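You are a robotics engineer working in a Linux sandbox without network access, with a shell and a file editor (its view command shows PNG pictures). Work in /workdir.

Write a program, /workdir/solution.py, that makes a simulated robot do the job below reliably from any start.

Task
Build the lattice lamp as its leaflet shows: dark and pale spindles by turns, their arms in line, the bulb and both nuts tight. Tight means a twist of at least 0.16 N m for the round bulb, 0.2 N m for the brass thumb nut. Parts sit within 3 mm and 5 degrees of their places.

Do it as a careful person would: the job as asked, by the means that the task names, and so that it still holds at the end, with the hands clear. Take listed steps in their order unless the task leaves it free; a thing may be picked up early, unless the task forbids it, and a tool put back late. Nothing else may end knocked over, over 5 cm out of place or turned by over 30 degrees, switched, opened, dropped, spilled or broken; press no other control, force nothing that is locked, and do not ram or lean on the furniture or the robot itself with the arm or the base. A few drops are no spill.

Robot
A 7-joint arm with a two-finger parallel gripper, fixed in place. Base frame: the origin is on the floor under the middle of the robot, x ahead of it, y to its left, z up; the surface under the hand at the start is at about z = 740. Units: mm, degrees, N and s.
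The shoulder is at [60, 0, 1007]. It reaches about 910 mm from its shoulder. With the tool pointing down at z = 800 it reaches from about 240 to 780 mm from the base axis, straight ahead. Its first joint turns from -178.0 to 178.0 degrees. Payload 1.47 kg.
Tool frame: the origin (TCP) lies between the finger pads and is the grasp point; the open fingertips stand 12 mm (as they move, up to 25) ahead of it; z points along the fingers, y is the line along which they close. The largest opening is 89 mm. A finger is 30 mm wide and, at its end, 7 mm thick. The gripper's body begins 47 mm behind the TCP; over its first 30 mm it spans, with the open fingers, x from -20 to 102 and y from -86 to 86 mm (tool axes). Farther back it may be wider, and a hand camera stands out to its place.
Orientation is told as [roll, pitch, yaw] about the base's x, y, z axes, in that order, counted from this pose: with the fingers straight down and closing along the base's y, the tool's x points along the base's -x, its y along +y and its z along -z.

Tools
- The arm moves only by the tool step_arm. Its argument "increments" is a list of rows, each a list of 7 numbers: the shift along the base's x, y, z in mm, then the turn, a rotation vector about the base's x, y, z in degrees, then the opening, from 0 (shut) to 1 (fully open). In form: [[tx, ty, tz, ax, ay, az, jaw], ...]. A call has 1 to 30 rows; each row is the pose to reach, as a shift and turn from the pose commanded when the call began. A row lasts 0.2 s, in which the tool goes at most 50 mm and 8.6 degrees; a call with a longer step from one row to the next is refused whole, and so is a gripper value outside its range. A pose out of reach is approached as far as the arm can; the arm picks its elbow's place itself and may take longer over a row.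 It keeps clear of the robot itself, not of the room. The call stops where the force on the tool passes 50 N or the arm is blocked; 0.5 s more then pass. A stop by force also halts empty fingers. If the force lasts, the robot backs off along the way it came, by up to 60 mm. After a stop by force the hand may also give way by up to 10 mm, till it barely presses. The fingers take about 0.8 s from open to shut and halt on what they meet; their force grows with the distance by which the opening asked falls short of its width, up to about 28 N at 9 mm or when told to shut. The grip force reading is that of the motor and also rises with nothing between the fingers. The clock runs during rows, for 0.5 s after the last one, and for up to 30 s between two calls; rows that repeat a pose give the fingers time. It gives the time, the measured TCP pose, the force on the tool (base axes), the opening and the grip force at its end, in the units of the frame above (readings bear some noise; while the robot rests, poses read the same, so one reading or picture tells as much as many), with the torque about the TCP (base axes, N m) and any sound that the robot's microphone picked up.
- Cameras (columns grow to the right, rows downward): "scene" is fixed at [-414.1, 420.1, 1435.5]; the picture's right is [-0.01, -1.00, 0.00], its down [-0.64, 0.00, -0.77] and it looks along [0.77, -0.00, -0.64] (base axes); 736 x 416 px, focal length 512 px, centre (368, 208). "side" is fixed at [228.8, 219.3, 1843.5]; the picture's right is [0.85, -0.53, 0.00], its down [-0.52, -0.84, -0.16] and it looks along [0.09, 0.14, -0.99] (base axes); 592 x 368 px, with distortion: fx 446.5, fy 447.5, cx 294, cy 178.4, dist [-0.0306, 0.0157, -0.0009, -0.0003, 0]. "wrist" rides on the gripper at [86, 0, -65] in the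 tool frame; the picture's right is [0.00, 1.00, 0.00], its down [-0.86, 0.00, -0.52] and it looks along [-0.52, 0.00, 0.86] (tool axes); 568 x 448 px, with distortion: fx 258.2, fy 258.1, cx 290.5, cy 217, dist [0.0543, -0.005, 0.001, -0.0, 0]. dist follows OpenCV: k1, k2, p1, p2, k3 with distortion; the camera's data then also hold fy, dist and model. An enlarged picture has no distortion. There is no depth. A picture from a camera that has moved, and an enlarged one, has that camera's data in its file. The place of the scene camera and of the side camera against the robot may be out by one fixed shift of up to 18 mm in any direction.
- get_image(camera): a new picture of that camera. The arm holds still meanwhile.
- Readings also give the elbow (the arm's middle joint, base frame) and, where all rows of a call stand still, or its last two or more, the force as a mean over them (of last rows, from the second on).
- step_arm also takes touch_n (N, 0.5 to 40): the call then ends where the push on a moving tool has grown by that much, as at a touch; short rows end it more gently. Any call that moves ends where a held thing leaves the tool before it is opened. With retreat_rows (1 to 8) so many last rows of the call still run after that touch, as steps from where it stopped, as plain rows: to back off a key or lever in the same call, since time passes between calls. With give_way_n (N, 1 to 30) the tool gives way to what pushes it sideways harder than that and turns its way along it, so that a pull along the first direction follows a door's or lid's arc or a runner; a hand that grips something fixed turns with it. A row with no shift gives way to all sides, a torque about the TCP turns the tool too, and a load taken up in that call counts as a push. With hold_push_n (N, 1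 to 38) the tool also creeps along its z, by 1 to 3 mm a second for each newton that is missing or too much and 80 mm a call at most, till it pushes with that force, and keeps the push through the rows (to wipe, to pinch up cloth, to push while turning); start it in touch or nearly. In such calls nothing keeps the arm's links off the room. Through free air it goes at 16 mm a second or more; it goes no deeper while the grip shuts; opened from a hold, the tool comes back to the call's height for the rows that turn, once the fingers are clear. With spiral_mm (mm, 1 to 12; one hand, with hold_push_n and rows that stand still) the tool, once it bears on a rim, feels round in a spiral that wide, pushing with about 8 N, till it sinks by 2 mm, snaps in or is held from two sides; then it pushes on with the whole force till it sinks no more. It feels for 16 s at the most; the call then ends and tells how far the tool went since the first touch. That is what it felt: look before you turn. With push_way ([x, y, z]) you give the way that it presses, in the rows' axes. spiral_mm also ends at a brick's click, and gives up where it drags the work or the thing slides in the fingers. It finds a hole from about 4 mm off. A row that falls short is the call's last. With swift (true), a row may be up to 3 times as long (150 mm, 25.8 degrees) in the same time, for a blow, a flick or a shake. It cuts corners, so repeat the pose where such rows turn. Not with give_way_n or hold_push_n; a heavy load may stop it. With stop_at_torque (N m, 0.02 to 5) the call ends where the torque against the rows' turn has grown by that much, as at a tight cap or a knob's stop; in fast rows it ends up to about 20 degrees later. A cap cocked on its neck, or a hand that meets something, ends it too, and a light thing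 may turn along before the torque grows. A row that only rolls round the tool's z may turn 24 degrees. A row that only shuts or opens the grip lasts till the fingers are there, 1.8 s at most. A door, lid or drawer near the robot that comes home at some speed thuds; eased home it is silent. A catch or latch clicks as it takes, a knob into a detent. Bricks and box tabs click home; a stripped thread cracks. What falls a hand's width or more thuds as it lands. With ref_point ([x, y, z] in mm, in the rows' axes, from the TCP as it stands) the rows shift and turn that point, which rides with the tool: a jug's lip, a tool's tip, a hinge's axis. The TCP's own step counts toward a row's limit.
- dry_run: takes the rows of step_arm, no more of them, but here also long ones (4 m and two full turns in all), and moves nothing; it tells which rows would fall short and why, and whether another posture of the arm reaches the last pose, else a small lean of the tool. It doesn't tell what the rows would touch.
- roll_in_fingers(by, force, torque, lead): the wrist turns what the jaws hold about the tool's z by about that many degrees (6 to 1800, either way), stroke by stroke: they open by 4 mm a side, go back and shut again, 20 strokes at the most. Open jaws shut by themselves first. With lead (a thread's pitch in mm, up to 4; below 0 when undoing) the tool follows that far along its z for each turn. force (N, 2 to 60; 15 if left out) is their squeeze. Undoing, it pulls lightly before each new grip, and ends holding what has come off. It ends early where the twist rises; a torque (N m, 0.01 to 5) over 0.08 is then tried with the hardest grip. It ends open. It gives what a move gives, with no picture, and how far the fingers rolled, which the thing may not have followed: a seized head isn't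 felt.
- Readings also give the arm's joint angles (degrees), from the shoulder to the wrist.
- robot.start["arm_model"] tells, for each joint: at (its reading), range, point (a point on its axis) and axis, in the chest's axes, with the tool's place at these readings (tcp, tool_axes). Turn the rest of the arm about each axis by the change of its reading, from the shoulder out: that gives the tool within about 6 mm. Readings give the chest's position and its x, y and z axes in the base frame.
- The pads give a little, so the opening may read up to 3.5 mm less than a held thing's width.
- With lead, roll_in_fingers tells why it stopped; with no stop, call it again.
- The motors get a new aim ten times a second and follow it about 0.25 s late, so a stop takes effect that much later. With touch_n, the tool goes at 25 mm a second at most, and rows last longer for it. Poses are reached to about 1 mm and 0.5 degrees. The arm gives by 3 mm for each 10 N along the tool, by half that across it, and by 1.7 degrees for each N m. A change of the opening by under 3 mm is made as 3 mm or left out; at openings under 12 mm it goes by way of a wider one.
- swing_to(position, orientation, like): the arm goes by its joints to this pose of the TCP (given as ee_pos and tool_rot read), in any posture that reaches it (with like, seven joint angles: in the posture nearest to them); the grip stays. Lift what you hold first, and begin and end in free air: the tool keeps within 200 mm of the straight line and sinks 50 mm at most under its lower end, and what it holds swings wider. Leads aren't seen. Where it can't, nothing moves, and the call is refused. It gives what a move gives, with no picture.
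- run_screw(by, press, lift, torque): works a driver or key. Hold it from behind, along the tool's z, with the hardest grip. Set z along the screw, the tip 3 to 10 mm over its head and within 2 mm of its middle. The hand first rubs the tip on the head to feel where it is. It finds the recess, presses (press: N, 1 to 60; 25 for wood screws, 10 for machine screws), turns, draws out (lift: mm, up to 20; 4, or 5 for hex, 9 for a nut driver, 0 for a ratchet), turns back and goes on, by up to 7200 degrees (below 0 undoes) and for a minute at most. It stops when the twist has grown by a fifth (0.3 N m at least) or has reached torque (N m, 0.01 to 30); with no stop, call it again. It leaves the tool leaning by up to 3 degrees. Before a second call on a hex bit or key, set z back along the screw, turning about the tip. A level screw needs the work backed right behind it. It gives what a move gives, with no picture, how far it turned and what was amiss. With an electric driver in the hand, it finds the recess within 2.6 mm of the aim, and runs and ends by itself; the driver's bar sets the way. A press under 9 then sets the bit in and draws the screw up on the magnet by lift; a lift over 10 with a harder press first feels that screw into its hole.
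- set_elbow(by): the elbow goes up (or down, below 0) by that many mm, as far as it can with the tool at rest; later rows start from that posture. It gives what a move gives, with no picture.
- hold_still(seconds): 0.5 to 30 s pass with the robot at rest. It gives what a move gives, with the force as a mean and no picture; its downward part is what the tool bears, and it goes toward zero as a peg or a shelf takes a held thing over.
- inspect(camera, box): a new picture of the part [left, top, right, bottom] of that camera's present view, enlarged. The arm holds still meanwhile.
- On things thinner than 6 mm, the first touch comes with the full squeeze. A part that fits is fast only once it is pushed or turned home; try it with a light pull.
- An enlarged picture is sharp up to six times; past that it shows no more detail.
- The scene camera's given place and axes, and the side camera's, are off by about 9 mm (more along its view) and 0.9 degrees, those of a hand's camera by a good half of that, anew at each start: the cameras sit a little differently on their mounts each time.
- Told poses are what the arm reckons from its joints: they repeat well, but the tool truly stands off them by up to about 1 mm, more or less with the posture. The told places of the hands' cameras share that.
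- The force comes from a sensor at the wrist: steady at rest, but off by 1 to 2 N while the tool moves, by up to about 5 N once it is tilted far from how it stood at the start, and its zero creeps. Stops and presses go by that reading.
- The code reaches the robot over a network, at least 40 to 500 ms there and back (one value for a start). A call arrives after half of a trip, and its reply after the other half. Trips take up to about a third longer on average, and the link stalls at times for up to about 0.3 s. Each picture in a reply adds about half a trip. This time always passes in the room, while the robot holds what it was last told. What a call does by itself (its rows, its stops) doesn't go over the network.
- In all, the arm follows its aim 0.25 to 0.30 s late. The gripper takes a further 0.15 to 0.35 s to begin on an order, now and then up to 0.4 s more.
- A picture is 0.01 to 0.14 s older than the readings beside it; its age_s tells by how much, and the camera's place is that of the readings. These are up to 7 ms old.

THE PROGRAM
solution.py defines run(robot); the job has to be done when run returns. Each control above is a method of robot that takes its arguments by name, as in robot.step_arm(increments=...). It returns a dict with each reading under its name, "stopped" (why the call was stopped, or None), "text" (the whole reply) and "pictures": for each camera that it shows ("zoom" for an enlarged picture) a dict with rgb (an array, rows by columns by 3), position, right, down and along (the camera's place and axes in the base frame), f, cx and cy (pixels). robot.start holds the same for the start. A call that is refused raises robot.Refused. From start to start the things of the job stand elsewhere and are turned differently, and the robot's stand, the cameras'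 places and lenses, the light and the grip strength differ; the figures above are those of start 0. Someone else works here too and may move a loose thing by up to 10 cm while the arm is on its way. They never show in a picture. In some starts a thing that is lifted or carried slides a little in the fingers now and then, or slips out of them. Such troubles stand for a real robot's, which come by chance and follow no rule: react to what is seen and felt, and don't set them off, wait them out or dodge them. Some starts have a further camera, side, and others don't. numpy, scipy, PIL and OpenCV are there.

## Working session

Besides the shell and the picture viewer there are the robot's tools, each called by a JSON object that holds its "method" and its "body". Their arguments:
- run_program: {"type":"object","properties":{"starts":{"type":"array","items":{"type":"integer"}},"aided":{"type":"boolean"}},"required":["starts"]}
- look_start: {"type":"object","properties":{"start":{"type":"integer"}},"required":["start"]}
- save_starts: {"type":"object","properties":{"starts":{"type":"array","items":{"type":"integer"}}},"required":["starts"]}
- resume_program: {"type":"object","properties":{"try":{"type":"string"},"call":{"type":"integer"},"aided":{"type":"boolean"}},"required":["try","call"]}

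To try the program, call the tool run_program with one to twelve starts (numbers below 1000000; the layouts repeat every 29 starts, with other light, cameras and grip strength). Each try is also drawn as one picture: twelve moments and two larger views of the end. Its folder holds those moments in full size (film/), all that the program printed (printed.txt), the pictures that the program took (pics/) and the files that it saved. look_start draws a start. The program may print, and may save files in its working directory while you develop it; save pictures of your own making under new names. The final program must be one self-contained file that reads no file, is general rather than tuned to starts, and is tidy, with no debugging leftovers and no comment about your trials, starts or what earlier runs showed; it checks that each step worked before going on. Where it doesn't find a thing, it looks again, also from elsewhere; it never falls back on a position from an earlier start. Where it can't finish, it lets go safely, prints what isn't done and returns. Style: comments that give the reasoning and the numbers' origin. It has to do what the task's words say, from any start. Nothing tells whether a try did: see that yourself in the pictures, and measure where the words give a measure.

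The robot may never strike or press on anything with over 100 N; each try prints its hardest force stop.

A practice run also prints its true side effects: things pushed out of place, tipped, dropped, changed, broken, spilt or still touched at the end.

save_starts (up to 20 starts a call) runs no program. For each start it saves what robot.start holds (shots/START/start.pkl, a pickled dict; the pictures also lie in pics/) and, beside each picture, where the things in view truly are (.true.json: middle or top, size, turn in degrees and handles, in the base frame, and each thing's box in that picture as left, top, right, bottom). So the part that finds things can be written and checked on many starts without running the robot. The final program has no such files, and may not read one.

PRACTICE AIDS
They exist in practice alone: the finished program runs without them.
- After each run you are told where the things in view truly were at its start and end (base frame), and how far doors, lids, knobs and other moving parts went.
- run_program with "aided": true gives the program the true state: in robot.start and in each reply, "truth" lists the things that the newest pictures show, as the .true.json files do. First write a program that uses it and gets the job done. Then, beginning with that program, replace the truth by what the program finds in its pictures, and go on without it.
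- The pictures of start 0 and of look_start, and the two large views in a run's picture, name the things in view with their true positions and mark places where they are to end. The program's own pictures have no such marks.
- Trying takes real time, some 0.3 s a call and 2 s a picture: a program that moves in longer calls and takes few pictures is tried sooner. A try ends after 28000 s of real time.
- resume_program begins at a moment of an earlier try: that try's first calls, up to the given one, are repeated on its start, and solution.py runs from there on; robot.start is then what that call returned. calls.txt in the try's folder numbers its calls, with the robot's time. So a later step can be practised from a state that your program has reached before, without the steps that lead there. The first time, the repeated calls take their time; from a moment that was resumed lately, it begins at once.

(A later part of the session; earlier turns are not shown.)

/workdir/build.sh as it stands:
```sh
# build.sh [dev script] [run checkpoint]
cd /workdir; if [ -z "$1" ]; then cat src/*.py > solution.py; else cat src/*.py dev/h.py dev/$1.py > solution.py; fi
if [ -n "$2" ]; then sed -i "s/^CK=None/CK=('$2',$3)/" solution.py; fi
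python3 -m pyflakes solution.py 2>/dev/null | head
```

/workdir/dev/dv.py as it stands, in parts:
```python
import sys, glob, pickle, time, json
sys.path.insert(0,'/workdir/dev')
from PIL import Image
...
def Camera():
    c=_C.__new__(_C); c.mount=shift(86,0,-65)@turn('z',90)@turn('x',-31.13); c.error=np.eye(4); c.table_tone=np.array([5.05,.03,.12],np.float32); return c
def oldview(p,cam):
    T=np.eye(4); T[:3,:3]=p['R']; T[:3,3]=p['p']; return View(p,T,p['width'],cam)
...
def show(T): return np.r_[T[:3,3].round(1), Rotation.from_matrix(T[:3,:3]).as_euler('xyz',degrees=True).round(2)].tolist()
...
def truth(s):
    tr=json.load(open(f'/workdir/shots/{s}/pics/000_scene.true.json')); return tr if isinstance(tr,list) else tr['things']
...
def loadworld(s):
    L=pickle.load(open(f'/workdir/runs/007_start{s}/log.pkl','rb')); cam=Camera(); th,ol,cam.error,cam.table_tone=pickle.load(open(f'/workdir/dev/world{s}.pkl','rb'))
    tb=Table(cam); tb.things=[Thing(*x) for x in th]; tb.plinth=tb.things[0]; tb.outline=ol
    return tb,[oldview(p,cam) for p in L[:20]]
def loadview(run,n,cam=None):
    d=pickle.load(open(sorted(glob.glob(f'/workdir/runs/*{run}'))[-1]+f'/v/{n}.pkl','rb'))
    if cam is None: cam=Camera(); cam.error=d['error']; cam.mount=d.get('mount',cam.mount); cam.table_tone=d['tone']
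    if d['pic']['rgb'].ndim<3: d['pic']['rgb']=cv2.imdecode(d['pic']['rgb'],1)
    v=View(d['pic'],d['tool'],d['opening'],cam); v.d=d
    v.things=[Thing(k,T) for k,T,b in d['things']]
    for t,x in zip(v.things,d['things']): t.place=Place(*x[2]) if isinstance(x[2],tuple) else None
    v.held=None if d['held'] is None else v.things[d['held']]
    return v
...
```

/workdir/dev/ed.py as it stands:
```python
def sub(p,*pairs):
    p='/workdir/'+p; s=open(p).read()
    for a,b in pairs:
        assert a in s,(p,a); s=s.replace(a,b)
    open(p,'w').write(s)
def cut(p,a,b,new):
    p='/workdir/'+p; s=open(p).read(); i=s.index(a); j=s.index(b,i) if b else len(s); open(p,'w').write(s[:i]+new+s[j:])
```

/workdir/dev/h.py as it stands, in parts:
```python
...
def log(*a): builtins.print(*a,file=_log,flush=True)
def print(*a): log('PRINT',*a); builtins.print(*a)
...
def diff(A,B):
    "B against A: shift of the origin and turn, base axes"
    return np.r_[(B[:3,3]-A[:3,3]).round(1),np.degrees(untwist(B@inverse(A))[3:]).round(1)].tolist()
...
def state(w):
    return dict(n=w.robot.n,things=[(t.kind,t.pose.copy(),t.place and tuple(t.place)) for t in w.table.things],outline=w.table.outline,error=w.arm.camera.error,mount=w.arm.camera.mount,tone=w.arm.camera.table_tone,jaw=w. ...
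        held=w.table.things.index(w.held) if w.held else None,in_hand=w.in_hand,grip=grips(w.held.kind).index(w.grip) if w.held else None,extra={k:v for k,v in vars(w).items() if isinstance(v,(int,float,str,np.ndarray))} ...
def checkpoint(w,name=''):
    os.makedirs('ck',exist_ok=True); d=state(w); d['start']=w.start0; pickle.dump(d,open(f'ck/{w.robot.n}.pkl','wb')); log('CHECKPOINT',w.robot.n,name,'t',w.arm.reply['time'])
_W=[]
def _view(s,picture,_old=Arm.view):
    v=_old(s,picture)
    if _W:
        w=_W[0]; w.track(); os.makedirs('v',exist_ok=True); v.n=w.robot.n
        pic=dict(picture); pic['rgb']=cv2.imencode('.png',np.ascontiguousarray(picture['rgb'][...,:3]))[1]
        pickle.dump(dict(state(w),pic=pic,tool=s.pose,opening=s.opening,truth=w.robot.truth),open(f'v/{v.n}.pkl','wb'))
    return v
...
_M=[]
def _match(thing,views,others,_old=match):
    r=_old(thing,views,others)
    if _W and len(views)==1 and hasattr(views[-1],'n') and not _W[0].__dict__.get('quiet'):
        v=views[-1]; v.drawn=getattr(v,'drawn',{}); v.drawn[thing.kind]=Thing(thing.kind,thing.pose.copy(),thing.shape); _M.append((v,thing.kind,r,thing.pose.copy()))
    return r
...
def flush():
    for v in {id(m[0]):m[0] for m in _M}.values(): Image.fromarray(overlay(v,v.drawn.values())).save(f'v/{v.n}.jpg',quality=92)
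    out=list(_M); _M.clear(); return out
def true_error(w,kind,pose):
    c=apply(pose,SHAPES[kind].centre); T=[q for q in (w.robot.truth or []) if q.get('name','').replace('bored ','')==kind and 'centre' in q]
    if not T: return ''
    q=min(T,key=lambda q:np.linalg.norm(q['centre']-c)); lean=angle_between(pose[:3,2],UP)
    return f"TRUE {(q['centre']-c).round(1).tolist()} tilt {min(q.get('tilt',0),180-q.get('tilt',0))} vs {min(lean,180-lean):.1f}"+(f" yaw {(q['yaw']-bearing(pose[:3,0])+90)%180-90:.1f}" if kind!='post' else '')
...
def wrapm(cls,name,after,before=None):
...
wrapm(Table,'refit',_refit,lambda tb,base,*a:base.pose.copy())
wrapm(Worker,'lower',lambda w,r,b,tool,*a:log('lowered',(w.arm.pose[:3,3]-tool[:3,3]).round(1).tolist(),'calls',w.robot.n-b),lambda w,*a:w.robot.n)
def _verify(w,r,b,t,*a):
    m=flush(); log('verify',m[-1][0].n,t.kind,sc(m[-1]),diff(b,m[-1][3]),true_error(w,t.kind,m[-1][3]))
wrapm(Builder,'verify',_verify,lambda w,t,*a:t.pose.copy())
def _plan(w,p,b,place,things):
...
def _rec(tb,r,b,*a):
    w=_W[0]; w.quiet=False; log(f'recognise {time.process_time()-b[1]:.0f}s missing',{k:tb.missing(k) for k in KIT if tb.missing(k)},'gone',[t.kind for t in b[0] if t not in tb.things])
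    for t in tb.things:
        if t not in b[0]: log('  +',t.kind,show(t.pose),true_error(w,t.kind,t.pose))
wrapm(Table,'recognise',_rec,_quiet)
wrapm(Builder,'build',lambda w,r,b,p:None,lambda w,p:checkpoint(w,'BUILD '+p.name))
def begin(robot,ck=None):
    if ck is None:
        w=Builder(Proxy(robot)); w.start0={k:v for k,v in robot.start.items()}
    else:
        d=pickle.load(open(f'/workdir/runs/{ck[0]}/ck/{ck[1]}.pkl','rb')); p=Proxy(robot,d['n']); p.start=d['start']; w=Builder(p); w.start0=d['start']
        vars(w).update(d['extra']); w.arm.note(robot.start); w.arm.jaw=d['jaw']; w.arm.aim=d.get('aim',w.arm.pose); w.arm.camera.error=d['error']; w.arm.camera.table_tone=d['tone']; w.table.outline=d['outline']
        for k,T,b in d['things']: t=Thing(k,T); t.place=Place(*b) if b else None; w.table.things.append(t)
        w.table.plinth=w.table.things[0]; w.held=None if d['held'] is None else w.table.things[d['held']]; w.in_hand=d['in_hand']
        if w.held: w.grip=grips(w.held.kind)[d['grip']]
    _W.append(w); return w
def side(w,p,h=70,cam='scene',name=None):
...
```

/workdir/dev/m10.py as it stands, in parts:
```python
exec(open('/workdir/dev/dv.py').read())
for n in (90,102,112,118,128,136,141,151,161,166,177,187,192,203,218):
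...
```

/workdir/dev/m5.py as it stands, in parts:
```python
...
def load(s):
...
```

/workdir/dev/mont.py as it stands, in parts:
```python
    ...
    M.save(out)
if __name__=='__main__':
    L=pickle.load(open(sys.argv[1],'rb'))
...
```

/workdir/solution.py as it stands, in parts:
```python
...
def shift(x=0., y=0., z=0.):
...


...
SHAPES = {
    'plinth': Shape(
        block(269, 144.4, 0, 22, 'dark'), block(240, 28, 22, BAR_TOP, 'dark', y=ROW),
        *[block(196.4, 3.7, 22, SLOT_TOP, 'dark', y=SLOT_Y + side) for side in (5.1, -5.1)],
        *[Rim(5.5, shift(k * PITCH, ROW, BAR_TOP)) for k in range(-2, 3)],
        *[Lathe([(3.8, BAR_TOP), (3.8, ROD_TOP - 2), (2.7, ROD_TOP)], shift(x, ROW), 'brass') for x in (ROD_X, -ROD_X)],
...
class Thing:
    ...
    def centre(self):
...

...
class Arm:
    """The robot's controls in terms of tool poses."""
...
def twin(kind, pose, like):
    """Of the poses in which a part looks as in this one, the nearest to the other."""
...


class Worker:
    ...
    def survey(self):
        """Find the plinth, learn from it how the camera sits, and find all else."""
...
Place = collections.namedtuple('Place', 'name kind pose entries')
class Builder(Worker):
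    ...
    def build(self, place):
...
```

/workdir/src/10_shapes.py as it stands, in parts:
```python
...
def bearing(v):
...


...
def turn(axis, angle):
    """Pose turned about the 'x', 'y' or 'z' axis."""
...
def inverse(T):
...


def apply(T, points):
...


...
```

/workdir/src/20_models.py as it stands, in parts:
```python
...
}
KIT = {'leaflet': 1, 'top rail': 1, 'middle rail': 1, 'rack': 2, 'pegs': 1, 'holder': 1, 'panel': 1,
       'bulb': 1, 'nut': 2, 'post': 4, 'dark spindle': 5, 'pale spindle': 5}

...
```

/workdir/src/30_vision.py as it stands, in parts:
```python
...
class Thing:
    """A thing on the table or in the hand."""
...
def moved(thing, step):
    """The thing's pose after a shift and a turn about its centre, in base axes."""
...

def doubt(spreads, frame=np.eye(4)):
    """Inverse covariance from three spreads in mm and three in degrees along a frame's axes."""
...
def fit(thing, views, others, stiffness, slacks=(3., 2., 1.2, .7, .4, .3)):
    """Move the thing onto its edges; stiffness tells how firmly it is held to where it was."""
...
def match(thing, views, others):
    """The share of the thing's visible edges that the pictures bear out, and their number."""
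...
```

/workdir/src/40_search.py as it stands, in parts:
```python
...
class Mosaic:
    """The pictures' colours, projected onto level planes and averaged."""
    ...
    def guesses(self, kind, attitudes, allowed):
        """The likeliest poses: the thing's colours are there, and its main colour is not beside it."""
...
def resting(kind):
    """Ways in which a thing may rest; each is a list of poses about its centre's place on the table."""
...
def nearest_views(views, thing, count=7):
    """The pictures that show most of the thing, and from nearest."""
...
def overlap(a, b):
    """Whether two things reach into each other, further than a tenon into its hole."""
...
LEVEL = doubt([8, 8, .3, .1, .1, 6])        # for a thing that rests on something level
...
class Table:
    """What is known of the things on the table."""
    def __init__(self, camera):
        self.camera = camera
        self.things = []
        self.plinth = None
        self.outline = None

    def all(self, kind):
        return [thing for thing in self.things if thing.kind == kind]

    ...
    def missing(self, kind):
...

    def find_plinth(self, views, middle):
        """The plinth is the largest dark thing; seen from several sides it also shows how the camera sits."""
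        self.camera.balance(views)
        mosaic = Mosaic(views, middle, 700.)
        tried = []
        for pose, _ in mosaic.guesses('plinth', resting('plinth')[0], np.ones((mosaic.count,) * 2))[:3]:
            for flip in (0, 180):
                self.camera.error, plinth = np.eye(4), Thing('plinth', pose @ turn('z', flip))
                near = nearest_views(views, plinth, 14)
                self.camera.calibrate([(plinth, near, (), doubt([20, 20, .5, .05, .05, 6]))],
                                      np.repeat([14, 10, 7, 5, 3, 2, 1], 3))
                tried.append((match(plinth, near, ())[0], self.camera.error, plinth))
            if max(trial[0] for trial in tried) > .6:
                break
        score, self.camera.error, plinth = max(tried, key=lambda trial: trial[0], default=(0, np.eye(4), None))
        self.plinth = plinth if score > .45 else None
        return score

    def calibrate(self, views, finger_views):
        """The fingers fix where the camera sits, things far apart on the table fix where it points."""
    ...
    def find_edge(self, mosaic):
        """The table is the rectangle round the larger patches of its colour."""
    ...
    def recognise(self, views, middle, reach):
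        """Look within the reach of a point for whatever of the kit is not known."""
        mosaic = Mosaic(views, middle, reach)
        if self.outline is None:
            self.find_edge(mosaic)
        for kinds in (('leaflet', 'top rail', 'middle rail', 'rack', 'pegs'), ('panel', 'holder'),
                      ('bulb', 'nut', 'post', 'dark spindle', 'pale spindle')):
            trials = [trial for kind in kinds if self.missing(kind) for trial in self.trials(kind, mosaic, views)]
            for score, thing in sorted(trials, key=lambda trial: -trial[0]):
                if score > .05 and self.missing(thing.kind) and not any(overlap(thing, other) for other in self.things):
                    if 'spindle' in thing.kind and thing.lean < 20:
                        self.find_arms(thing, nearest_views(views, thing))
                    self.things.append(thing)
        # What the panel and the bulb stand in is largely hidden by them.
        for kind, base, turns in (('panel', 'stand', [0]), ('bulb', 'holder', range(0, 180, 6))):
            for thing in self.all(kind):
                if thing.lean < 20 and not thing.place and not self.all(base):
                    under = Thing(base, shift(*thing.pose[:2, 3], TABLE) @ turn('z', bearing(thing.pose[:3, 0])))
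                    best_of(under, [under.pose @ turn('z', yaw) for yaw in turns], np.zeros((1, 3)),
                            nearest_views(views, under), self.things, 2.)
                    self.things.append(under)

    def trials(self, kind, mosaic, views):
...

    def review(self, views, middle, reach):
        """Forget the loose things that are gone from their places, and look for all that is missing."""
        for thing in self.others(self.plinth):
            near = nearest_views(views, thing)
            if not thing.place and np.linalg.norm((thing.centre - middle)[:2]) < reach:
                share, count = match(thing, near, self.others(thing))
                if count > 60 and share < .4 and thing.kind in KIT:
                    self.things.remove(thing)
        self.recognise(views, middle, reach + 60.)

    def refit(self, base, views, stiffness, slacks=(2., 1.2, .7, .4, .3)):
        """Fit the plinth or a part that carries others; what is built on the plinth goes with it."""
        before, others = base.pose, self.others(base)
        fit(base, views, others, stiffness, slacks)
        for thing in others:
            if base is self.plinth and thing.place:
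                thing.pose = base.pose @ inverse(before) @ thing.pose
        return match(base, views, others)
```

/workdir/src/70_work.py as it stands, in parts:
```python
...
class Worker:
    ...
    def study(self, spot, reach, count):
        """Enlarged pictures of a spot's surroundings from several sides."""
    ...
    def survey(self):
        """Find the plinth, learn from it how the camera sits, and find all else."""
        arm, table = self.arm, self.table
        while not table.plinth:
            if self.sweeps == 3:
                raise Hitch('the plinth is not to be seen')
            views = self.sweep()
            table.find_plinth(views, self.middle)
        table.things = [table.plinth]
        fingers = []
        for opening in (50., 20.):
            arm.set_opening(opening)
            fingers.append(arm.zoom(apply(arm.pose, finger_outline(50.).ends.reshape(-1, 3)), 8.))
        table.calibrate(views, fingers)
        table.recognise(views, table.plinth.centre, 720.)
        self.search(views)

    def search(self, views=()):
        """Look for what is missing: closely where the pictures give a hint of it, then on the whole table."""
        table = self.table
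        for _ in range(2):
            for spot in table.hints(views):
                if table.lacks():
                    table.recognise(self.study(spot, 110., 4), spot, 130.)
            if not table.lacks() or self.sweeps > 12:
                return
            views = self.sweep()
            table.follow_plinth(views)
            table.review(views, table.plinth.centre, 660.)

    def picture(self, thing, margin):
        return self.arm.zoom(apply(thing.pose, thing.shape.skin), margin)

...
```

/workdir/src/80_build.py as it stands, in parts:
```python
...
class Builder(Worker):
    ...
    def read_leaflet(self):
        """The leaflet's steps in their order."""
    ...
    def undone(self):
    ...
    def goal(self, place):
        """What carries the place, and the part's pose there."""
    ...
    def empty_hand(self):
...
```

```bash
cd /workdir && python3 - <<'E'
import sys; sys.path.insert(0,'/workdir/dev')
from ed import *
sub('src/40_search.py',
("""        self.outline = None

    def all""","""        self.outline = None
        self.rejected = []      # what the last search took for a missing thing, but could not bear out

    def all"""),
("""    def find_plinth(self""","""    def over_plinth(self, point, margin=0.):
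        return (np.abs(apply(inverse(self.plinth.pose), point)[:2]) < self.plinth.shape.solids[0].half[:2] + margin).all()

    def hints(self, kinds):
        \"\"\"A few spots, well apart, where a missing thing of these kinds may be.\"\"\"
        spots = []
        for thing in self.rejected:
            if thing.kind in kinds and self.missing(thing.kind) and not any(overlap(thing, other) for other in self.things):
                spots += [thing.centre] * all(np.linalg.norm(thing.centre - spot) > 80. for spot in spots)
        return spots[:3]

    def find_plinth(self"""),
("""            self.find_edge(mosaic)
        for kinds in""","""            self.find_edge(mosaic)
        self.rejected = []
        for kinds in"""),
("""                    self.things.append(thing)
        # What the panel""","""                    self.things.append(thing)
                else:
                    self.rejected.append(thing)
        # What the panel"""),
("""                if thing.lean < 20 and not thing.place and not self.all(base):
""","""                known = [other for other in self.all(base) if np.linalg.norm((other.pose - thing.pose)[:2, 3]) < 15.]
                if thing.lean < 20 and not known and not self.over_plinth(thing.centre):
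"""),
("""                    self.things.append(under)
""","""                    self.things = self.others(*self.all(base)) + [under]
"""))
cut('src/40_search.py',"    def review(self","    def refit(",'''    def review(self, views, middle, reach):
        """Forget the loose things that are gone from their places, and look for all that is missing."""
        gone = []
        for thing in self.others(self.plinth):
            if not thing.place and thing.kind in KIT and np.linalg.norm((thing.centre - middle)[:2]) < reach:
                share, count = match(thing, nearest_views(views, thing), self.others(thing))
                gone += [thing] * bool(count > 60 and share < .4)
        self.things = self.others(*gone)
        self.recognise(views, middle, reach + 100.)
        for thing in gone:      # what is only in the way is safer kept than forgotten
            self.things += [thing] * (thing.kind not in PARTS and self.missing(thing.kind) > 0)

    def follow_plinth(self, views):
        """Fit the plinth anew, and look for it in its surroundings if it has been moved."""
        plinth, near = self.plinth, nearest_views(views, self.plinth, 10)
        if self.refit(plinth, near, LEVEL, (4, 3, 2, 1, .7, .5))[0] > .45:
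            return
        mosaic = Mosaic(views, plinth.centre, 300.)
        for pose, _ in mosaic.guesses('plinth', resting('plinth')[0], np.ones((mosaic.count,) * 2))[:2]:
            found = Thing('plinth', pose @ turn('z', 180. * (pose[:3, 0] @ plinth.pose[:3, 0] < 0)))
            fit(found, near, (), doubt([20, 20, .3, .1, .1, 6]), np.repeat([14, 10, 7, 5, 3, 2, 1], 2))
            if match(found, near, ())[0] > match(plinth, near, ())[0] + .1:
                self.move(plinth, found.pose)

    def move(self, base, pose):
        """What is built on the plinth goes with it."""
        change = pose @ inverse(base.pose)
        for thing in self.things:
            if thing is base or base is self.plinth and thing.place:
                thing.pose = change @ thing.pose

''')
cut('src/40_search.py',"    def refit(",None,'''    def refit(self, base, views, stiffness, slacks=(2., 1.2, .7, .4, .3)):
        """Fit the plinth or a thing that carries others; tells how well its edges then agree."""
        seen, others = Thing(base.kind, base.pose), self.others(base)
        fit(seen, views, others, stiffness, slacks)
        self.move(base, seen.pose)
        return match(base, views, others)
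''')
sub('src/20_models.py',("""KIT = {'leaflet': 1, 'top rail': 1, 'middle rail': 1, 'rack': 2, 'pegs': 1, 'holder': 1, 'panel': 1,
       'bulb': 1, 'nut': 2, 'post': 4, 'dark spindle': 5, 'pale spindle': 5}""",
"""PARTS = {'top rail': 1, 'middle rail': 1, 'panel': 1, 'bulb': 1, 'nut': 2, 'post': 4, 'dark spindle': 5, 'pale spindle': 5}
KIT = {'leaflet': 1, 'rack': 2, 'pegs': 1, 'holder': 1, **PARTS}"""))
cut('src/70_work.py',"    def search(self","    def picture(",'''    def search(self, kinds):
        """Look for what is missing: closely where the pictures gave a hint of it, then on the whole table."""
        table = self.table
        for sweep in (False, True):
            if sweep and any(map(table.missing, kinds)):
                views = self.sweep()
                table.follow_plinth(views)
                table.review(views, table.plinth.centre, 620.)
            for spot in table.hints(kinds):
                if any(map(table.missing, kinds)):
                    table.recognise(self.study(spot, 110., 4), spot, 130.)

''')
sub('src/70_work.py',("        self.search(views)\n","        self.search(KIT)\n"))
sub('src/80_build.py',("        self.search(views)\n","        self.search(PARTS)\n"))
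E
cat > dev/t7.py <<'E'
exec(open('/workdir/dev/dv.py').read())
def check(tb,s):
    out=[]
    for q in truth(s)[1:]:
        k=q['name'].replace('bored ',''); c=[t for t in tb.all(k)]
        if not c: out.append(f'MISSING {k}'); continue
        t=min(c,key=lambda t:np.linalg.norm(t.centre-q['centre'])); e=np.linalg.norm(t.centre-q['centre'])
        dy=abs((bearing(t.pose[:3,0])-q['yaw']+90)%180-90) if k!='post' else 0
        lean=min(t.lean,180-t.lean); ql=min(q['tilt'],180-q['tilt'])
        if e>2.5 or dy>6 or abs(lean-ql)>4: out.append(f"{k[-7:]}:{e:.1f}"+(f"/y{dy:.0f}" if dy>4 else '')+(f"/l{lean:.0f}v{ql}" if abs(lean-ql)>3 else '')+(f" {q['centre']}" if e>5 else ''))
    return ' '.join(out)
_tr=Table.trials
def trials(s,*a):
    for sc,t in _tr(s,*a): t.sc=sc; yield sc,t
Table.trials=trials
if __name__=='__main__':
  for s in eval(sys.argv[1]):
    L=pickle.load(open(f'runs/007_start{s}/log.pkl','rb')); cam=Camera(); V=[oldview(p,cam) for p in L[:20]]
    t0=time.time(); tb=Table(cam); sc=tb.find_plinth(V,np.array([400,200])); tb.things=[tb.plinth]; tb.calibrate(V,[oldview(p,cam) for p in L[22:24]]); t1=time.time()
    tb.recognise(V,tb.plinth.centre,720.)
    print(s,'plinth %.2f'%sc,'t %.0f %.0f'%(t1-t0,time.time()-t1),{k:tb.missing(k) for k in KIT if tb.missing(k)},check(tb,s),[h.round().tolist() for h in tb.hints(KIT)])
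    print('    acc',' '.join(f"{t.kind[:4]}{t.sc:.2f}{'L' if t.lean>20 else ''}".replace('0.','.') for t in tb.things[1:] if hasattr(t,'sc') and (t.sc<.2 or t.lean>20)))
    print('    rej',' '.join(f"{t.kind[:4]}{t.sc:.2f}".replace('0.','.') for t in sorted((t for t in tb.rejected if not any(overlap(t,o) for o in tb.things)),key=lambda t:-t.sc)[:5]),flush=True)
    pickle.dump(([(t.kind,t.pose) for t in tb.things],tb.outline,cam.error,cam.table_tone),open(f'dev/world{s}.pkl','wb'))
E
bash build.sh; time bash dev/run7.sh "(1,2,4,8,10)" "(13,14,17,18,19)"
```

```text
1 plinth 0.75 t 8 57 {}  []
    acc pane.08 bulb.50L dark.19 dark.19 dark.19 dark.17 dark.17 pale.15 pale.13 pale.12 pale.10 pale.08
    rej post.05 bulb.05 post.05 post.04 bulb.04
2 plinth 0.75 t 8 59 {}  []
    acc top .12 pane.06 bulb.52L dark.19 dark.17 pale.15 pale.14 pale.11 pale.10 pale.10
    rej post.05 dark.05 post.05 top .05 dark.05
4 plinth 0.74 t 8 61 {} post:11.4/l86v90 [258.0, 502.0, 751.0] []
    acc pane.09 dark.18 pale.16 pale.15 pale.12 pale.12 post.11L pale.07
    rej midd.04 top .04 dark.04 post.03 dark.03
8 plinth 0.73 t 8 63 {}  []
    acc rack.20 pane.08 bulb.51L post.29L dark.20 dark.19 pale.13 pale.13 pale.11 pale.10 pale.10
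    rej post.05 post.04 post.04 post.04 dark.04
10 plinth 0.71 t 8 64 {}  []
    acc pane.10 bulb.43L dark.20 dark.19 pale.18 pale.16 dark.15 pale.12 pale.11 pale.06
    rej bulb.06 post.04 dark.04 pale.03 post.03
13 plinth 0.69 t 9 65 {}  []
    acc pane.09 bulb.46L post.19L dark.18 dark.17 dark.16 dark.15 pale.14 pale.14 dark.11 pale.09 pale.08 pale.08
    rej bulb.10 post.05 top .05 post.04 bulb.04
14 plinth 0.73 t 8 66 {}  []
    acc pane.08 post.24L dark.20 dark.19 pale.16 pale.14 pale.11 pale.10 pale.10
    rej bulb.05 dark.04 post.04 post.04 post.04
17 plinth 0.76 t 8 61 {}  []
    acc pane.08 post.33L post.25L dark.18 pale.15 pale.13 pale.12 pale.12 pale.10
    rej post.09 post.09 post.05 dark.05 post.04
18 plinth 0.67 t 9 60 {}  []
    acc rack.17 rack.17 pane.07 dark.14 dark.12 dark.10 dark.10 pale.09 dark.09 pale.09 pale.08 pale.08 pale.08
    rej post.06 bulb.06 post.05 dark.04 dark.04
19 plinth 0.74 t 9 63 {}  []
    acc rack.18 pane.09 bulb.53L dark.19 dark.18 pale.13 pale.13 pale.12 pale.11 pale.10
    rej midd.05 post.05 dark.04 post.04 pale.03
real	6m0.647s
user	11m42.624s
sys	0m2.608s
```

```bash
cd /workdir && python3 - <<'E'
import sys; sys.path.insert(0,'/workdir/dev')
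from ed import *
sub('dev/h.py',
("t.place and tuple(t.place))","t.place)"),
("extra={k:v for k,v in vars(w).items() if isinstance(v,(int,float,str,np.ndarray))})","extra={k:v for k,v in vars(w).items() if isinstance(v,(int,float,str,np.ndarray,set))})"),
("t.place=Place(*b) if b else None;","t.place=b;"),
("if _W and len(views)==1 and hasattr(views[-1],'n') and not _W[0].__dict__.get('quiet'):\n        v=views[-1]; v.drawn=getattr(v,'drawn',{}); v.drawn[thing.kind]=Thing(thing.kind,thing.pose.copy(),thing.shape); _M.append((v,thing.kind,r,thing.pose.copy()))",
 "if _W and views and hasattr(views[-1],'n') and not _W[0].__dict__.get('quiet'):\n        v=views[-1]; v.drawn=getattr(v,'drawn',{}); v.drawn[thing.kind,tuple((thing.centre/30).round())]=Thing(thing.kind,thing.pose.copy(),thing.shape); _M.append((v,thing.kind,r,thing.pose.copy()))"),
("wrapm(Worker,'lower',lambda w,r,b,tool,*a:log('lowered',(w.arm.pose[:3,3]-tool[:3,3]).round(1).tolist(),'calls',w.robot.n-b),lambda w,*a:w.robot.n)",
 "wrapm(Worker,'lower',lambda w,r,b,goal,*a:log('lowered',((w.arm.pose@w.in_hand)[:3,3]-goal[:3,3]).round(1).tolist(),'calls',w.robot.n-b),lambda w,*a:w.robot.n)"),
("wrapm(Builder,'build',lambda w,r,b,p:None,lambda w,p:checkpoint(w,'BUILD '+p.name))",
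 "wrapm(Builder,'install',lambda w,r,b,p:None,lambda w,p:checkpoint(w,'BUILD '+p.name))\nwrapm(Builder,'recover',lambda w,r,b,p:None,lambda w,p:(checkpoint(w,'RECOVER '+p.name),side(w,w.arm.pose[:3,3]-[0,0,40],110),log('TRUTH',[(q['name'][-7:],q['centre'],q['tilt']) for q in w.robot.truth or [] if np.linalg.norm(np.array(q['centre'])-w.arm.pose[:3,3])<250])))"),
("""    m=flush(); log('verify',m[-1][0].n,t.kind,sc(m[-1]),diff(b,m[-1][3]),true_error(w,t.kind,m[-1][3]))
wrapm(Builder,'verify',_verify,lambda w,t,*a:t.pose.copy())""",
"""    m=flush(); T=twin(t.kind,m[-1][3],b); log('judge',m[-1][0].n,t.name,r,sc(m[-1]),diff(b@shift(*SHAPES[t.kind].centre),T@shift(*SHAPES[t.kind].centre)),true_error(w,t.kind,m[-1][3]))
wrapm(Builder,'judge',_verify,lambda w,t,*a:w.goal(t)[1].copy())
def _confirm(w,r,b,t,V):
    if len(V)>2: m=flush(); log('confirm',t.kind,sc(m[-1]),show(t.pose))
wrapm(Worker,'confirm',_confirm)"""),
("        if t not in b[0]: log('  +',t.kind,show(t.pose),true_error(w,t.kind,t.pose))","        if t not in b[0]: log('  +' if len(b[0])<3 else '+',t.kind,f'{getattr(t,\"sc\",0):.2f}',show(t.pose),true_error(w,t.kind,t.pose))\n    log('  rejected',[(t.kind,round(float(t.sc),2),t.centre.round().tolist()) for t in sorted((t for t in tb.rejected if not any(overlap(t,o) for o in tb.things)),key=lambda t:-t.sc)[:3]])"),
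("wrapm(Table,'recognise',_rec,_quiet)","""wrapm(Table,'recognise',_rec,_quiet)
def _trials(s,*a,_old=Table.trials):
    for q,t in _old(s,*a): t.sc=q; yield q,t
Table.trials=_trials"""),
("def _view(s,picture,_old=Arm.view):\n    v=_old(s,picture)\n    if _W:","def _view(s,picture,_old=Arm.view):\n    v=_old(s,picture)\n    if _W:"),
)
sub('dev/dv.py',("t.place=Place(*x[2]) if isinstance(x[2],tuple) else None","t.place=x[2][0] if isinstance(x[2],tuple) else x[2]"))
E
cat > dev/x6.py <<'E'
ONLY=None
def run(robot):
    w=begin(robot,CK)
    try:
        if not CK: w.survey()
        w.read_leaflet()
        if ONLY: w.places=[p for p in w.places if any(k in p.name for k in ONLY)]
        w.build(); checkpoint(w,'end'); w.empty_hand()
    except Exception as e:
        log('FAIL',repr(e),[f'{f.name}:{f.lineno}' for f in traceback.extract_tb(e.__traceback__) if f.name!='new']); checkpoint(w,'fail')
        side(w,w.arm.pose[:3,3],70)
    print('undone',[p.name for p in w.undone()])
    side(w,w.table.plinth.centre,140)
E
cat >> build.sh <<'E'
if [ -n "$ONLY" ]; then sed -i "s/^ONLY=None/ONLY=$ONLY/" solution.py; fi
E
ONLY="['panel']" bash build.sh x6
```

```text
(no output)
```

{"method": "run_program", "body": {"starts": [0,2,4,10], "aided": true}}

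```text
start 0: the program crashed; ended at 0 s after 0 calls; force stops 0; side effects: none; picture: runs/019_start0/film.png
truly, at the start (base frame, mm): weighted lamp plinth middle [444.0, 391.0, 845.0], turned -49.0 degrees; dark spindle middle [317.0, 771.0, 780.0], turned 69.0 degrees; dark spindle middle [260.0, 681.0, 791.0], turned -45.0 degrees; dark spindle middle [363.0, 713.0, 780.0], turned -96.0 degrees; dark spindle middle [327.0, 613.0, 791.0], turned -45.0 degrees; dark spindle middle [398.0, 639.0, 780.0], turned 14.0 degrees; pale spindle middle [576.0, 216.0, 791.0], turned -45.0 degrees; pale spindle middle [610.0, 182.0, 791.0], turned -45.0 degrees; pale spindle middle [666.0, 206.0, 780.0], turned -49.0 degrees; pale spindle middle [592.0, 100.0, 780.0], turned 140.0 degrees; pale spindle middle [711.0, 81.0, 791.0], turned -45.0 degrees; bored post middle [144.0, 359.0, 771.0], turned -154.0 degrees; bored post middle [129.0, 692.0, 751.0], turned -34.0 degrees; bored post middle [441.0, 607.0, 771.0], turned 114.0 degrees; bored post middle [220.0, 797.0, 771.0], turned 28.0 degrees; middle rail middle [102.0, 536.0, 750.0], turned 136.0 degrees
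truly, at the end (base frame, mm): weighted lamp plinth middle [444.0, 391.0, 845.0], turned -49.0 degrees; dark spindle middle [317.0, 771.0, 780.0], turned 69.0 degrees; dark spindle middle [260.0, 681.0, 791.0], turned -45.0 degrees; dark spindle middle [363.0, 713.0, 780.0], turned -96.0 degrees; dark spindle middle [327.0, 613.0, 791.0], turned -45.0 degrees; dark spindle middle [398.0, 639.0, 780.0], turned 14.0 degrees; pale spindle middle [576.0, 216.0, 791.0], turned -45.0 degrees; pale spindle middle [610.0, 182.0, 791.0], turned -45.0 degrees; pale spindle middle [666.0, 206.0, 780.0], turned -49.0 degrees; pale spindle middle [592.0, 100.0, 780.0], turned 140.0 degrees; pale spindle middle [711.0, 81.0, 791.0], turned -45.0 degrees; bored post middle [144.0, 359.0, 771.0], turned -154.0 degrees; bored post middle [129.0, 692.0, 751.0], turned -34.0 degrees; bored post middle [441.0, 607.0, 771.0], turned 114.0 degrees; bored post middle [220.0, 797.0, 771.0], turned 28.0 degrees; middle rail middle [102.0, 536.0, 750.0], turned 136.0 degrees
Traceback (most recent call last):
  File "solution.py", line 2039, in run
    w=begin(robot,CK)
                  ^^
NameError: name 'CK' is not defined

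start 2: the program crashed; ended at 0 s after 0 calls; force stops 0; side effects: none; picture: runs/019_start2/film.png
truly, at the start (base frame, mm): weighted lamp plinth middle [496.0, -54.0, 845.0], turned 0.0 degrees; dark spindle middle [438.0, 397.0, 780.0], turned -164.0 degrees; dark spindle middle [549.0, 336.0, 791.0], turned -79.0 degrees; dark spindle middle [558.0, 289.0, 791.0], turned -79.0 degrees; dark spindle middle [567.0, 242.0, 791.0], turned -79.0 degrees; dark spindle middle [576.0, 195.0, 791.0], turned -79.0 degrees; pale spindle middle [415.0, -189.0, 780.0], turned -147.0 degrees; pale spindle middle [477.0, -301.0, 791.0], turned -98.0 degrees; pale spindle middle [471.0, -349.0, 791.0], turned -98.0 degrees; pale spindle middle [464.0, -396.0, 791.0], turned -98.0 degrees; pale spindle middle [370.0, -495.0, 780.0], turned 82.0 degrees; bored post middle [275.0, 147.0, 771.0], turned -111.0 degrees; bored post middle [643.0, 97.0, 771.0], turned 136.0 degrees; bored post middle [406.0, 269.0, 771.0], turned 18.0 degrees; bored post middle [670.0, 332.0, 771.0], turned 90.0 degrees; middle rail middle [321.0, 244.0, 750.0], turned -90.0 degrees
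truly, at the end (base frame, mm): weighted lamp plinth middle [496.0, -54.0, 845.0], turned 0.0 degrees; dark spindle middle [438.0, 397.0, 780.0], turned -164.0 degrees; dark spindle middle [549.0, 336.0, 791.0], turned -79.0 degrees; dark spindle middle [558.0, 289.0, 791.0], turned -79.0 degrees; dark spindle middle [567.0, 242.0, 791.0], turned -79.0 degrees; dark spindle middle [576.0, 195.0, 791.0], turned -79.0 degrees; pale spindle middle [415.0, -189.0, 780.0], turned -147.0 degrees; pale spindle middle [477.0, -301.0, 791.0], turned -98.0 degrees; pale spindle middle [471.0, -349.0, 791.0], turned -98.0 degrees; pale spindle middle [464.0, -396.0, 791.0], turned -98.0 degrees; pale spindle middle [370.0, -495.0, 780.0], turned 82.0 degrees; bored post middle [275.0, 147.0, 771.0], turned -111.0 degrees; bored post middle [643.0, 97.0, 771.0], turned 136.0 degrees; bored post middle [406.0, 269.0, 771.0], turned 18.0 degrees; bored post middle [670.0, 332.0, 771.0], turned 90.0 degrees; middle rail middle [321.0, 244.0, 750.0], turned -90.0 degrees
Traceback (most recent call last):
  File "solution.py", line 2039, in run
    w=begin(robot,CK)
                  ^^
NameError: name 'CK' is not defined

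start 4: the program crashed; ended at 0 s after 0 calls; force stops 0; side effects: none; picture: runs/019_start4/film.png
truly, at the start (base frame, mm): weighted lamp plinth middle [511.0, 197.0, 845.0], turned -43.0 degrees; dark spindle middle [351.0, 648.0, 780.0], turned 167.0 degrees; dark spindle middle [331.0, 527.0, 791.0], turned -44.0 degrees; dark spindle middle [390.0, 577.0, 780.0], turned -111.0 degrees; dark spindle middle [400.0, 461.0, 791.0], turned -44.0 degrees; dark spindle middle [513.0, 440.0, 780.0], turned 1.0 degrees; pale spindle middle [665.0, 77.0, 791.0], turned -43.0 degrees; pale spindle middle [638.0, -28.0, 780.0], turned 155.0 degrees; pale spindle middle [734.0, 11.0, 791.0], turned -43.0 degrees; pale spindle middle [769.0, -22.0, 791.0], turned -43.0 degrees; pale spindle middle [787.0, -149.0, 780.0], turned -170.0 degrees; bored post middle [134.0, 520.0, 771.0], turned 63.0 degrees; bored post middle [460.0, 505.0, 771.0], turned 4.0 degrees; bored post middle [269.0, 646.0, 771.0], turned -31.0 degrees; bored post middle [258.0, 502.0, 751.0], turned 129.0 degrees; middle rail middle [142.0, 379.0, 750.0], turned 150.0 degrees
truly, at the end (base frame, mm): weighted lamp plinth middle [511.0, 197.0, 845.0], turned -43.0 degrees; dark spindle middle [351.0, 648.0, 780.0], turned 167.0 degrees; dark spindle middle [331.0, 527.0, 791.0], turned -44.0 degrees; dark spindle middle [390.0, 577.0, 780.0], turned -111.0 degrees; dark spindle middle [400.0, 461.0, 791.0], turned -44.0 degrees; dark spindle middle [513.0, 440.0, 780.0], turned 1.0 degrees; pale spindle middle [665.0, 77.0, 791.0], turned -43.0 degrees; pale spindle middle [638.0, -28.0, 780.0], turned 155.0 degrees; pale spindle middle [734.0, 11.0, 791.0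], turned -43.0 degrees; pale spindle middle [769.0, -22.0, 791.0], turned -43.0 degrees; pale spindle middle [787.0, -149.0, 780.0], turned -170.0 degrees; bored post middle [134.0, 520.0, 771.0], turned 63.0 degrees; bored post middle [460.0, 505.0, 771.0], turned 4.0 degrees; bored post middle [269.0, 646.0, 771.0], turned -31.0 degrees; bored post middle [258.0, 502.0, 751.0], turned 129.0 degrees; middle rail middle [142.0, 379.0, 750.0], turned 150.0 degrees
Traceback (most recent call last):
  File "solution.py", line 2039, in run
    w=begin(robot,CK)
                  ^^
NameError: name 'CK' is not defined

start 10: the program crashed; ended at 0 s after 0 calls; force stops 0; side effects: none; picture: runs/019_start10/film.png
truly, at the start (base frame, mm): weighted lamp plinth middle [583.0, 282.0, 845.0], turned -137.0 degrees; dark spindle middle [376.0, 677.0, 780.0], turned 132.0 degrees; dark spindle middle [438.0, 619.0, 780.0], turned 174.0 degrees; dark spindle middle [397.0, 523.0, 791.0], turned -52.0 degrees; dark spindle middle [426.0, 485.0, 791.0], turned -52.0 degrees; dark spindle middle [489.0, 537.0, 780.0], turned -5.0 degrees; pale spindle middle [734.0, 95.0, 791.0], turned -50.0 degrees; pale spindle middle [670.0, 32.0, 780.0], turned 107.0 degrees; pale spindle middle [661.0, -22.0, 780.0], turned -27.0 degrees; pale spindle middle [827.0, -14.0, 791.0], turned -50.0 degrees; pale spindle middle [858.0, -51.0, 791.0], turned -50.0 degrees; bored post middle [232.0, 646.0, 771.0], turned 76.0 degrees; bored post middle [173.0, 532.0, 783.0], turned 122.0 degrees; bored post middle [289.0, 204.0, 771.0], turned 88.0 degrees; bored post middle [407.0, 308.0, 771.0], turned -65.0 degrees; middle rail middle [174.0, 424.0, 750.0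], turned 139.0 degrees
truly, at the end (base frame, mm): weighted lamp plinth middle [583.0, 282.0, 845.0], turned -137.0 degrees; dark spindle middle [376.0, 677.0, 780.0], turned 132.0 degrees; dark spindle middle [438.0, 619.0, 780.0], turned 174.0 degrees; dark spindle middle [397.0, 523.0, 791.0], turned -52.0 degrees; dark spindle middle [426.0, 485.0, 791.0], turned -52.0 degrees; dark spindle middle [489.0, 537.0, 780.0], turned -5.0 degrees; pale spindle middle [734.0, 95.0, 791.0], turned -50.0 degrees; pale spindle middle [670.0, 32.0, 780.0], turned 107.0 degrees; pale spindle middle [661.0, -22.0, 780.0], turned -27.0 degrees; pale spindle middle [827.0, -14.0, 791.0], turned -50.0 degrees; pale spindle middle [858.0, -51.0, 791.0], turned -50.0 degrees; bored post middle [232.0, 646.0, 771.0], turned 76.0 degrees; bored post middle [173.0, 532.0, 783.0], turned 122.0 degrees; bored post middle [289.0, 204.0, 771.0], turned 88.0 degrees; bored post middle [407.0, 308.0, 771.0], turned -65.0 degrees; middle rail middle [174.0, 424.0, 750.0], turned 139.0 degrees
Traceback (most recent call last):
  File "solution.py", line 2039, in run
    w=begin(robot,CK)
                  ^^
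NameError: name 'CK' is not defined
```

```bash
cd /workdir && sed -i '1i CK=None' dev/x6.py && cat > dev/lint.py <<'E'
import dis,builtins,types,os,re
src=open('/workdir/solution.py').read(); code=compile(src,'solution.py','exec'); os.chdir('/tmp'); g={}; exec(code,g)
def walk(c):
    for i in dis.get_instructions(c):
        if i.opname=='LOAD_GLOBAL' and i.argval not in g and not hasattr(builtins,i.argval): print('undefined',i.argval,'in',c.co_name,c.co_firstlineno)
    for k in c.co_consts:
        if isinstance(k,types.CodeType): walk(k)
walk(code)
main=src.split('# ---- development harness')[0]
for obj,cls in (('table','Table'),('arm','Arm'),('planner','Planner')):
    for a in set(re.findall(r'\b'+obj+r'\.(\w+)\(',main)):
        if not hasattr(g[cls],a): print('no method',cls,a)
for a in set(re.findall(r'\bself\.(\w+)\(',main)):
    if not re.search(r'def '+a+r'\(',main): print('no method self',a)
E
cat > build.sh <<'E'
# [ONLY="['panel']"] build.sh [dev script] [run checkpoint]
cd /workdir; if [ -z "$1" ]; then cat src/*.py > solution.py; else cat src/*.py dev/h.py dev/$1.py > solution.py; fi
if [ -n "$2" ]; then sed -i "s/^CK=None/CK=('$2',$3)/" solution.py; fi
if [ -n "$ONLY" ]; then sed -i "s/^ONLY=None/ONLY=$ONLY/" solution.py; fi
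python3 dev/lint.py
E
ONLY="['panel']" bash build.sh x6
```

```text
(no output)
```

{"method": "run_program", "body": {"starts": [0,2,10], "aided": true}}

```text
start 0: the program ran to its end; ended at 2286 s after 1309 calls; force stops 0; side effects: none; picture: runs/020_start0/film.png
truly, at the start (base frame, mm): weighted lamp plinth middle [444.0, 391.0, 845.0], turned -49.0 degrees; dark spindle middle [317.0, 771.0, 780.0], turned 69.0 degrees; dark spindle middle [260.0, 681.0, 791.0], turned -45.0 degrees; dark spindle middle [363.0, 713.0, 780.0], turned -96.0 degrees; dark spindle middle [327.0, 613.0, 791.0], turned -45.0 degrees; dark spindle middle [398.0, 639.0, 780.0], turned 14.0 degrees; pale spindle middle [576.0, 216.0, 791.0], turned -45.0 degrees; pale spindle middle [610.0, 182.0, 791.0], turned -45.0 degrees; pale spindle middle [666.0, 206.0, 780.0], turned -49.0 degrees; pale spindle middle [592.0, 100.0, 780.0], turned 140.0 degrees; pale spindle middle [711.0, 81.0, 791.0], turned -45.0 degrees; bored post middle [144.0, 359.0, 771.0], turned -154.0 degrees; bored post middle [129.0, 692.0, 751.0], turned -34.0 degrees; bored post middle [441.0, 607.0, 771.0], turned 114.0 degrees; bored post middle [220.0, 797.0, 771.0], turned 28.0 degrees; middle rail middle [102.0, 536.0, 750.0], turned 136.0 degrees
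truly, at the end (base frame, mm): weighted lamp plinth middle [444.0, 391.0, 845.0], turned -49.0 degrees; dark spindle middle [317.0, 771.0, 780.0], turned 69.0 degrees; dark spindle middle [260.0, 681.0, 791.0], turned -45.0 degrees; dark spindle middle [363.0, 713.0, 780.0], turned -96.0 degrees; dark spindle middle [327.0, 613.0, 791.0], turned -45.0 degrees; dark spindle middle [398.0, 639.0, 780.0], turned 14.0 degrees; pale spindle middle [576.0, 216.0, 791.0], turned -45.0 degrees; pale spindle middle [609.0, 182.0, 791.0], turned -64.0 degrees; pale spindle middle [640.0, 180.0, 770.0], turned -43.0 degrees; pale spindle middle [592.0, 100.0, 780.0], turned 140.0 degrees; pale spindle middle [711.0, 81.0, 791.0], turned -45.0 degrees; bored post middle [144.0, 359.0, 771.0], turned -154.0 degrees; bored post middle [129.0, 692.0, 751.0], turned -34.0 degrees; bored post middle [441.0, 607.0, 771.0], turned 114.0 degrees; bored post middle [220.0, 797.0, 771.0], turned 28.0 degrees; middle rail middle [102.0, 536.0, 750.0], turned 136.0 degrees
panel: the panel does not go in
setting the panel aside: the part does not go in
panel: the panel does not go in
setting the panel aside: the place is not where it was
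panel: no such part is to be seen
panel: no such part is to be seen
panel: no such part is to be seen
panel: no such part is to be seen
panel: no such part is to be seen
undone ['panel']

start 2: the program ran to its end; ended at 1347 s after 904 calls; force stops 0; side effects: none; picture: runs/020_start2/film.png
truly, at the start (base frame, mm): weighted lamp plinth middle [496.0, -54.0, 845.0], turned 0.0 degrees; dark spindle middle [438.0, 397.0, 780.0], turned -164.0 degrees; dark spindle middle [549.0, 336.0, 791.0], turned -79.0 degrees; dark spindle middle [558.0, 289.0, 791.0], turned -79.0 degrees; dark spindle middle [567.0, 242.0, 791.0], turned -79.0 degrees; dark spindle middle [576.0, 195.0, 791.0], turned -79.0 degrees; pale spindle middle [415.0, -189.0, 780.0], turned -147.0 degrees; pale spindle middle [477.0, -301.0, 791.0], turned -98.0 degrees; pale spindle middle [471.0, -349.0, 791.0], turned -98.0 degrees; pale spindle middle [464.0, -396.0, 791.0], turned -98.0 degrees; pale spindle middle [370.0, -495.0, 780.0], turned 82.0 degrees; bored post middle [275.0, 147.0, 771.0], turned -111.0 degrees; bored post middle [643.0, 97.0, 771.0], turned 136.0 degrees; bored post middle [406.0, 269.0, 771.0], turned 18.0 degrees; bored post middle [670.0, 332.0, 771.0], turned 90.0 degrees; middle rail middle [321.0, 244.0, 750.0], turned -90.0 degrees
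truly, at the end (base frame, mm): weighted lamp plinth middle [496.0, -54.0, 845.0], turned 0.0 degrees; dark spindle middle [438.0, 397.0, 780.0], turned -164.0 degrees; dark spindle middle [549.0, 336.0, 791.0], turned -79.0 degrees; dark spindle middle [558.0, 289.0, 791.0], turned -79.0 degrees; dark spindle middle [567.0, 242.0, 791.0], turned -79.0 degrees; dark spindle middle [576.0, 195.0, 791.0], turned -79.0 degrees; pale spindle middle [415.0, -189.0, 780.0], turned -147.0 degrees; pale spindle middle [477.0, -301.0, 791.0], turned -98.0 degrees; pale spindle middle [471.0, -349.0, 791.0], turned -98.0 degrees; pale spindle middle [464.0, -396.0, 791.0], turned -98.0 degrees; pale spindle middle [370.0, -495.0, 780.0], turned 82.0 degrees; bored post middle [275.0, 147.0, 771.0], turned -111.0 degrees; bored post middle [643.0, 97.0, 771.0], turned 136.0 degrees; bored post middle [406.0, 269.0, 771.0], turned 18.0 degrees; bored post middle [670.0, 332.0, 771.0], turned 90.0 degrees; middle rail middle [321.0, 244.0, 750.0], turned -90.0 degrees
panel: the part is not seen to sit right
panel: no such part is to be seen
panel: no such part is to be seen
panel: an end of the panel is caught
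panel: the part is not seen to sit right
panel: the part is not where it was
panel: no such part is to be seen
undone ['panel']

start 10: the program ran to its end; ended at 651 s after 438 calls; force stops 0; side effects: none; picture: runs/020_start10/film.png
truly, at the start (base frame, mm): weighted lamp plinth middle [583.0, 282.0, 845.0], turned -137.0 degrees; dark spindle middle [376.0, 677.0, 780.0], turned 132.0 degrees; dark spindle middle [438.0, 619.0, 780.0], turned 174.0 degrees; dark spindle middle [397.0, 523.0, 791.0], turned -52.0 degrees; dark spindle middle [426.0, 485.0, 791.0], turned -52.0 degrees; dark spindle middle [489.0, 537.0, 780.0], turned -5.0 degrees; pale spindle middle [734.0, 95.0, 791.0], turned -50.0 degrees; pale spindle middle [670.0, 32.0, 780.0], turned 107.0 degrees; pale spindle middle [661.0, -22.0, 780.0], turned -27.0 degrees; pale spindle middle [827.0, -14.0, 791.0], turned -50.0 degrees; pale spindle middle [858.0, -51.0, 791.0], turned -50.0 degrees; bored post middle [232.0, 646.0, 771.0], turned 76.0 degrees; bored post middle [173.0, 532.0, 783.0], turned 122.0 degrees; bored post middle [289.0, 204.0, 771.0], turned 88.0 degrees; bored post middle [407.0, 308.0, 771.0], turned -65.0 degrees; middle rail middle [174.0, 424.0, 750.0], turned 139.0 degrees
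truly, at the end (base frame, mm): weighted lamp plinth middle [583.0, 282.0, 845.0], turned -137.0 degrees; dark spindle middle [376.0, 677.0, 780.0], turned 132.0 degrees; dark spindle middle [438.0, 619.0, 780.0], turned 174.0 degrees; dark spindle middle [397.0, 523.0, 791.0], turned -52.0 degrees; dark spindle middle [426.0, 485.0, 791.0], turned -52.0 degrees; dark spindle middle [489.0, 537.0, 780.0], turned -5.0 degrees; pale spindle middle [734.0, 95.0, 791.0], turned -50.0 degrees; pale spindle middle [670.0, 32.0, 780.0], turned 107.0 degrees; pale spindle middle [661.0, -22.0, 780.0], turned -27.0 degrees; pale spindle middle [827.0, -14.0, 791.0], turned -50.0 degrees; pale spindle middle [858.0, -51.0, 791.0], turned -50.0 degrees; bored post middle [232.0, 646.0, 771.0], turned 76.0 degrees; bored post middle [173.0, 532.0, 783.0], turned 122.0 degrees; bored post middle [289.0, 204.0, 771.0], turned 88.0 degrees; bored post middle [407.0, 308.0, 771.0], turned -65.0 degrees; middle rail middle [174.0, 424.0, 750.0], turned 139.0 degrees
panel: no grip has room
panel: no grip has room
panel: no grip has room
panel: no grip has room
panel: no grip has room
panel: no grip has room
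panel: no grip has room
undone ['panel']
```

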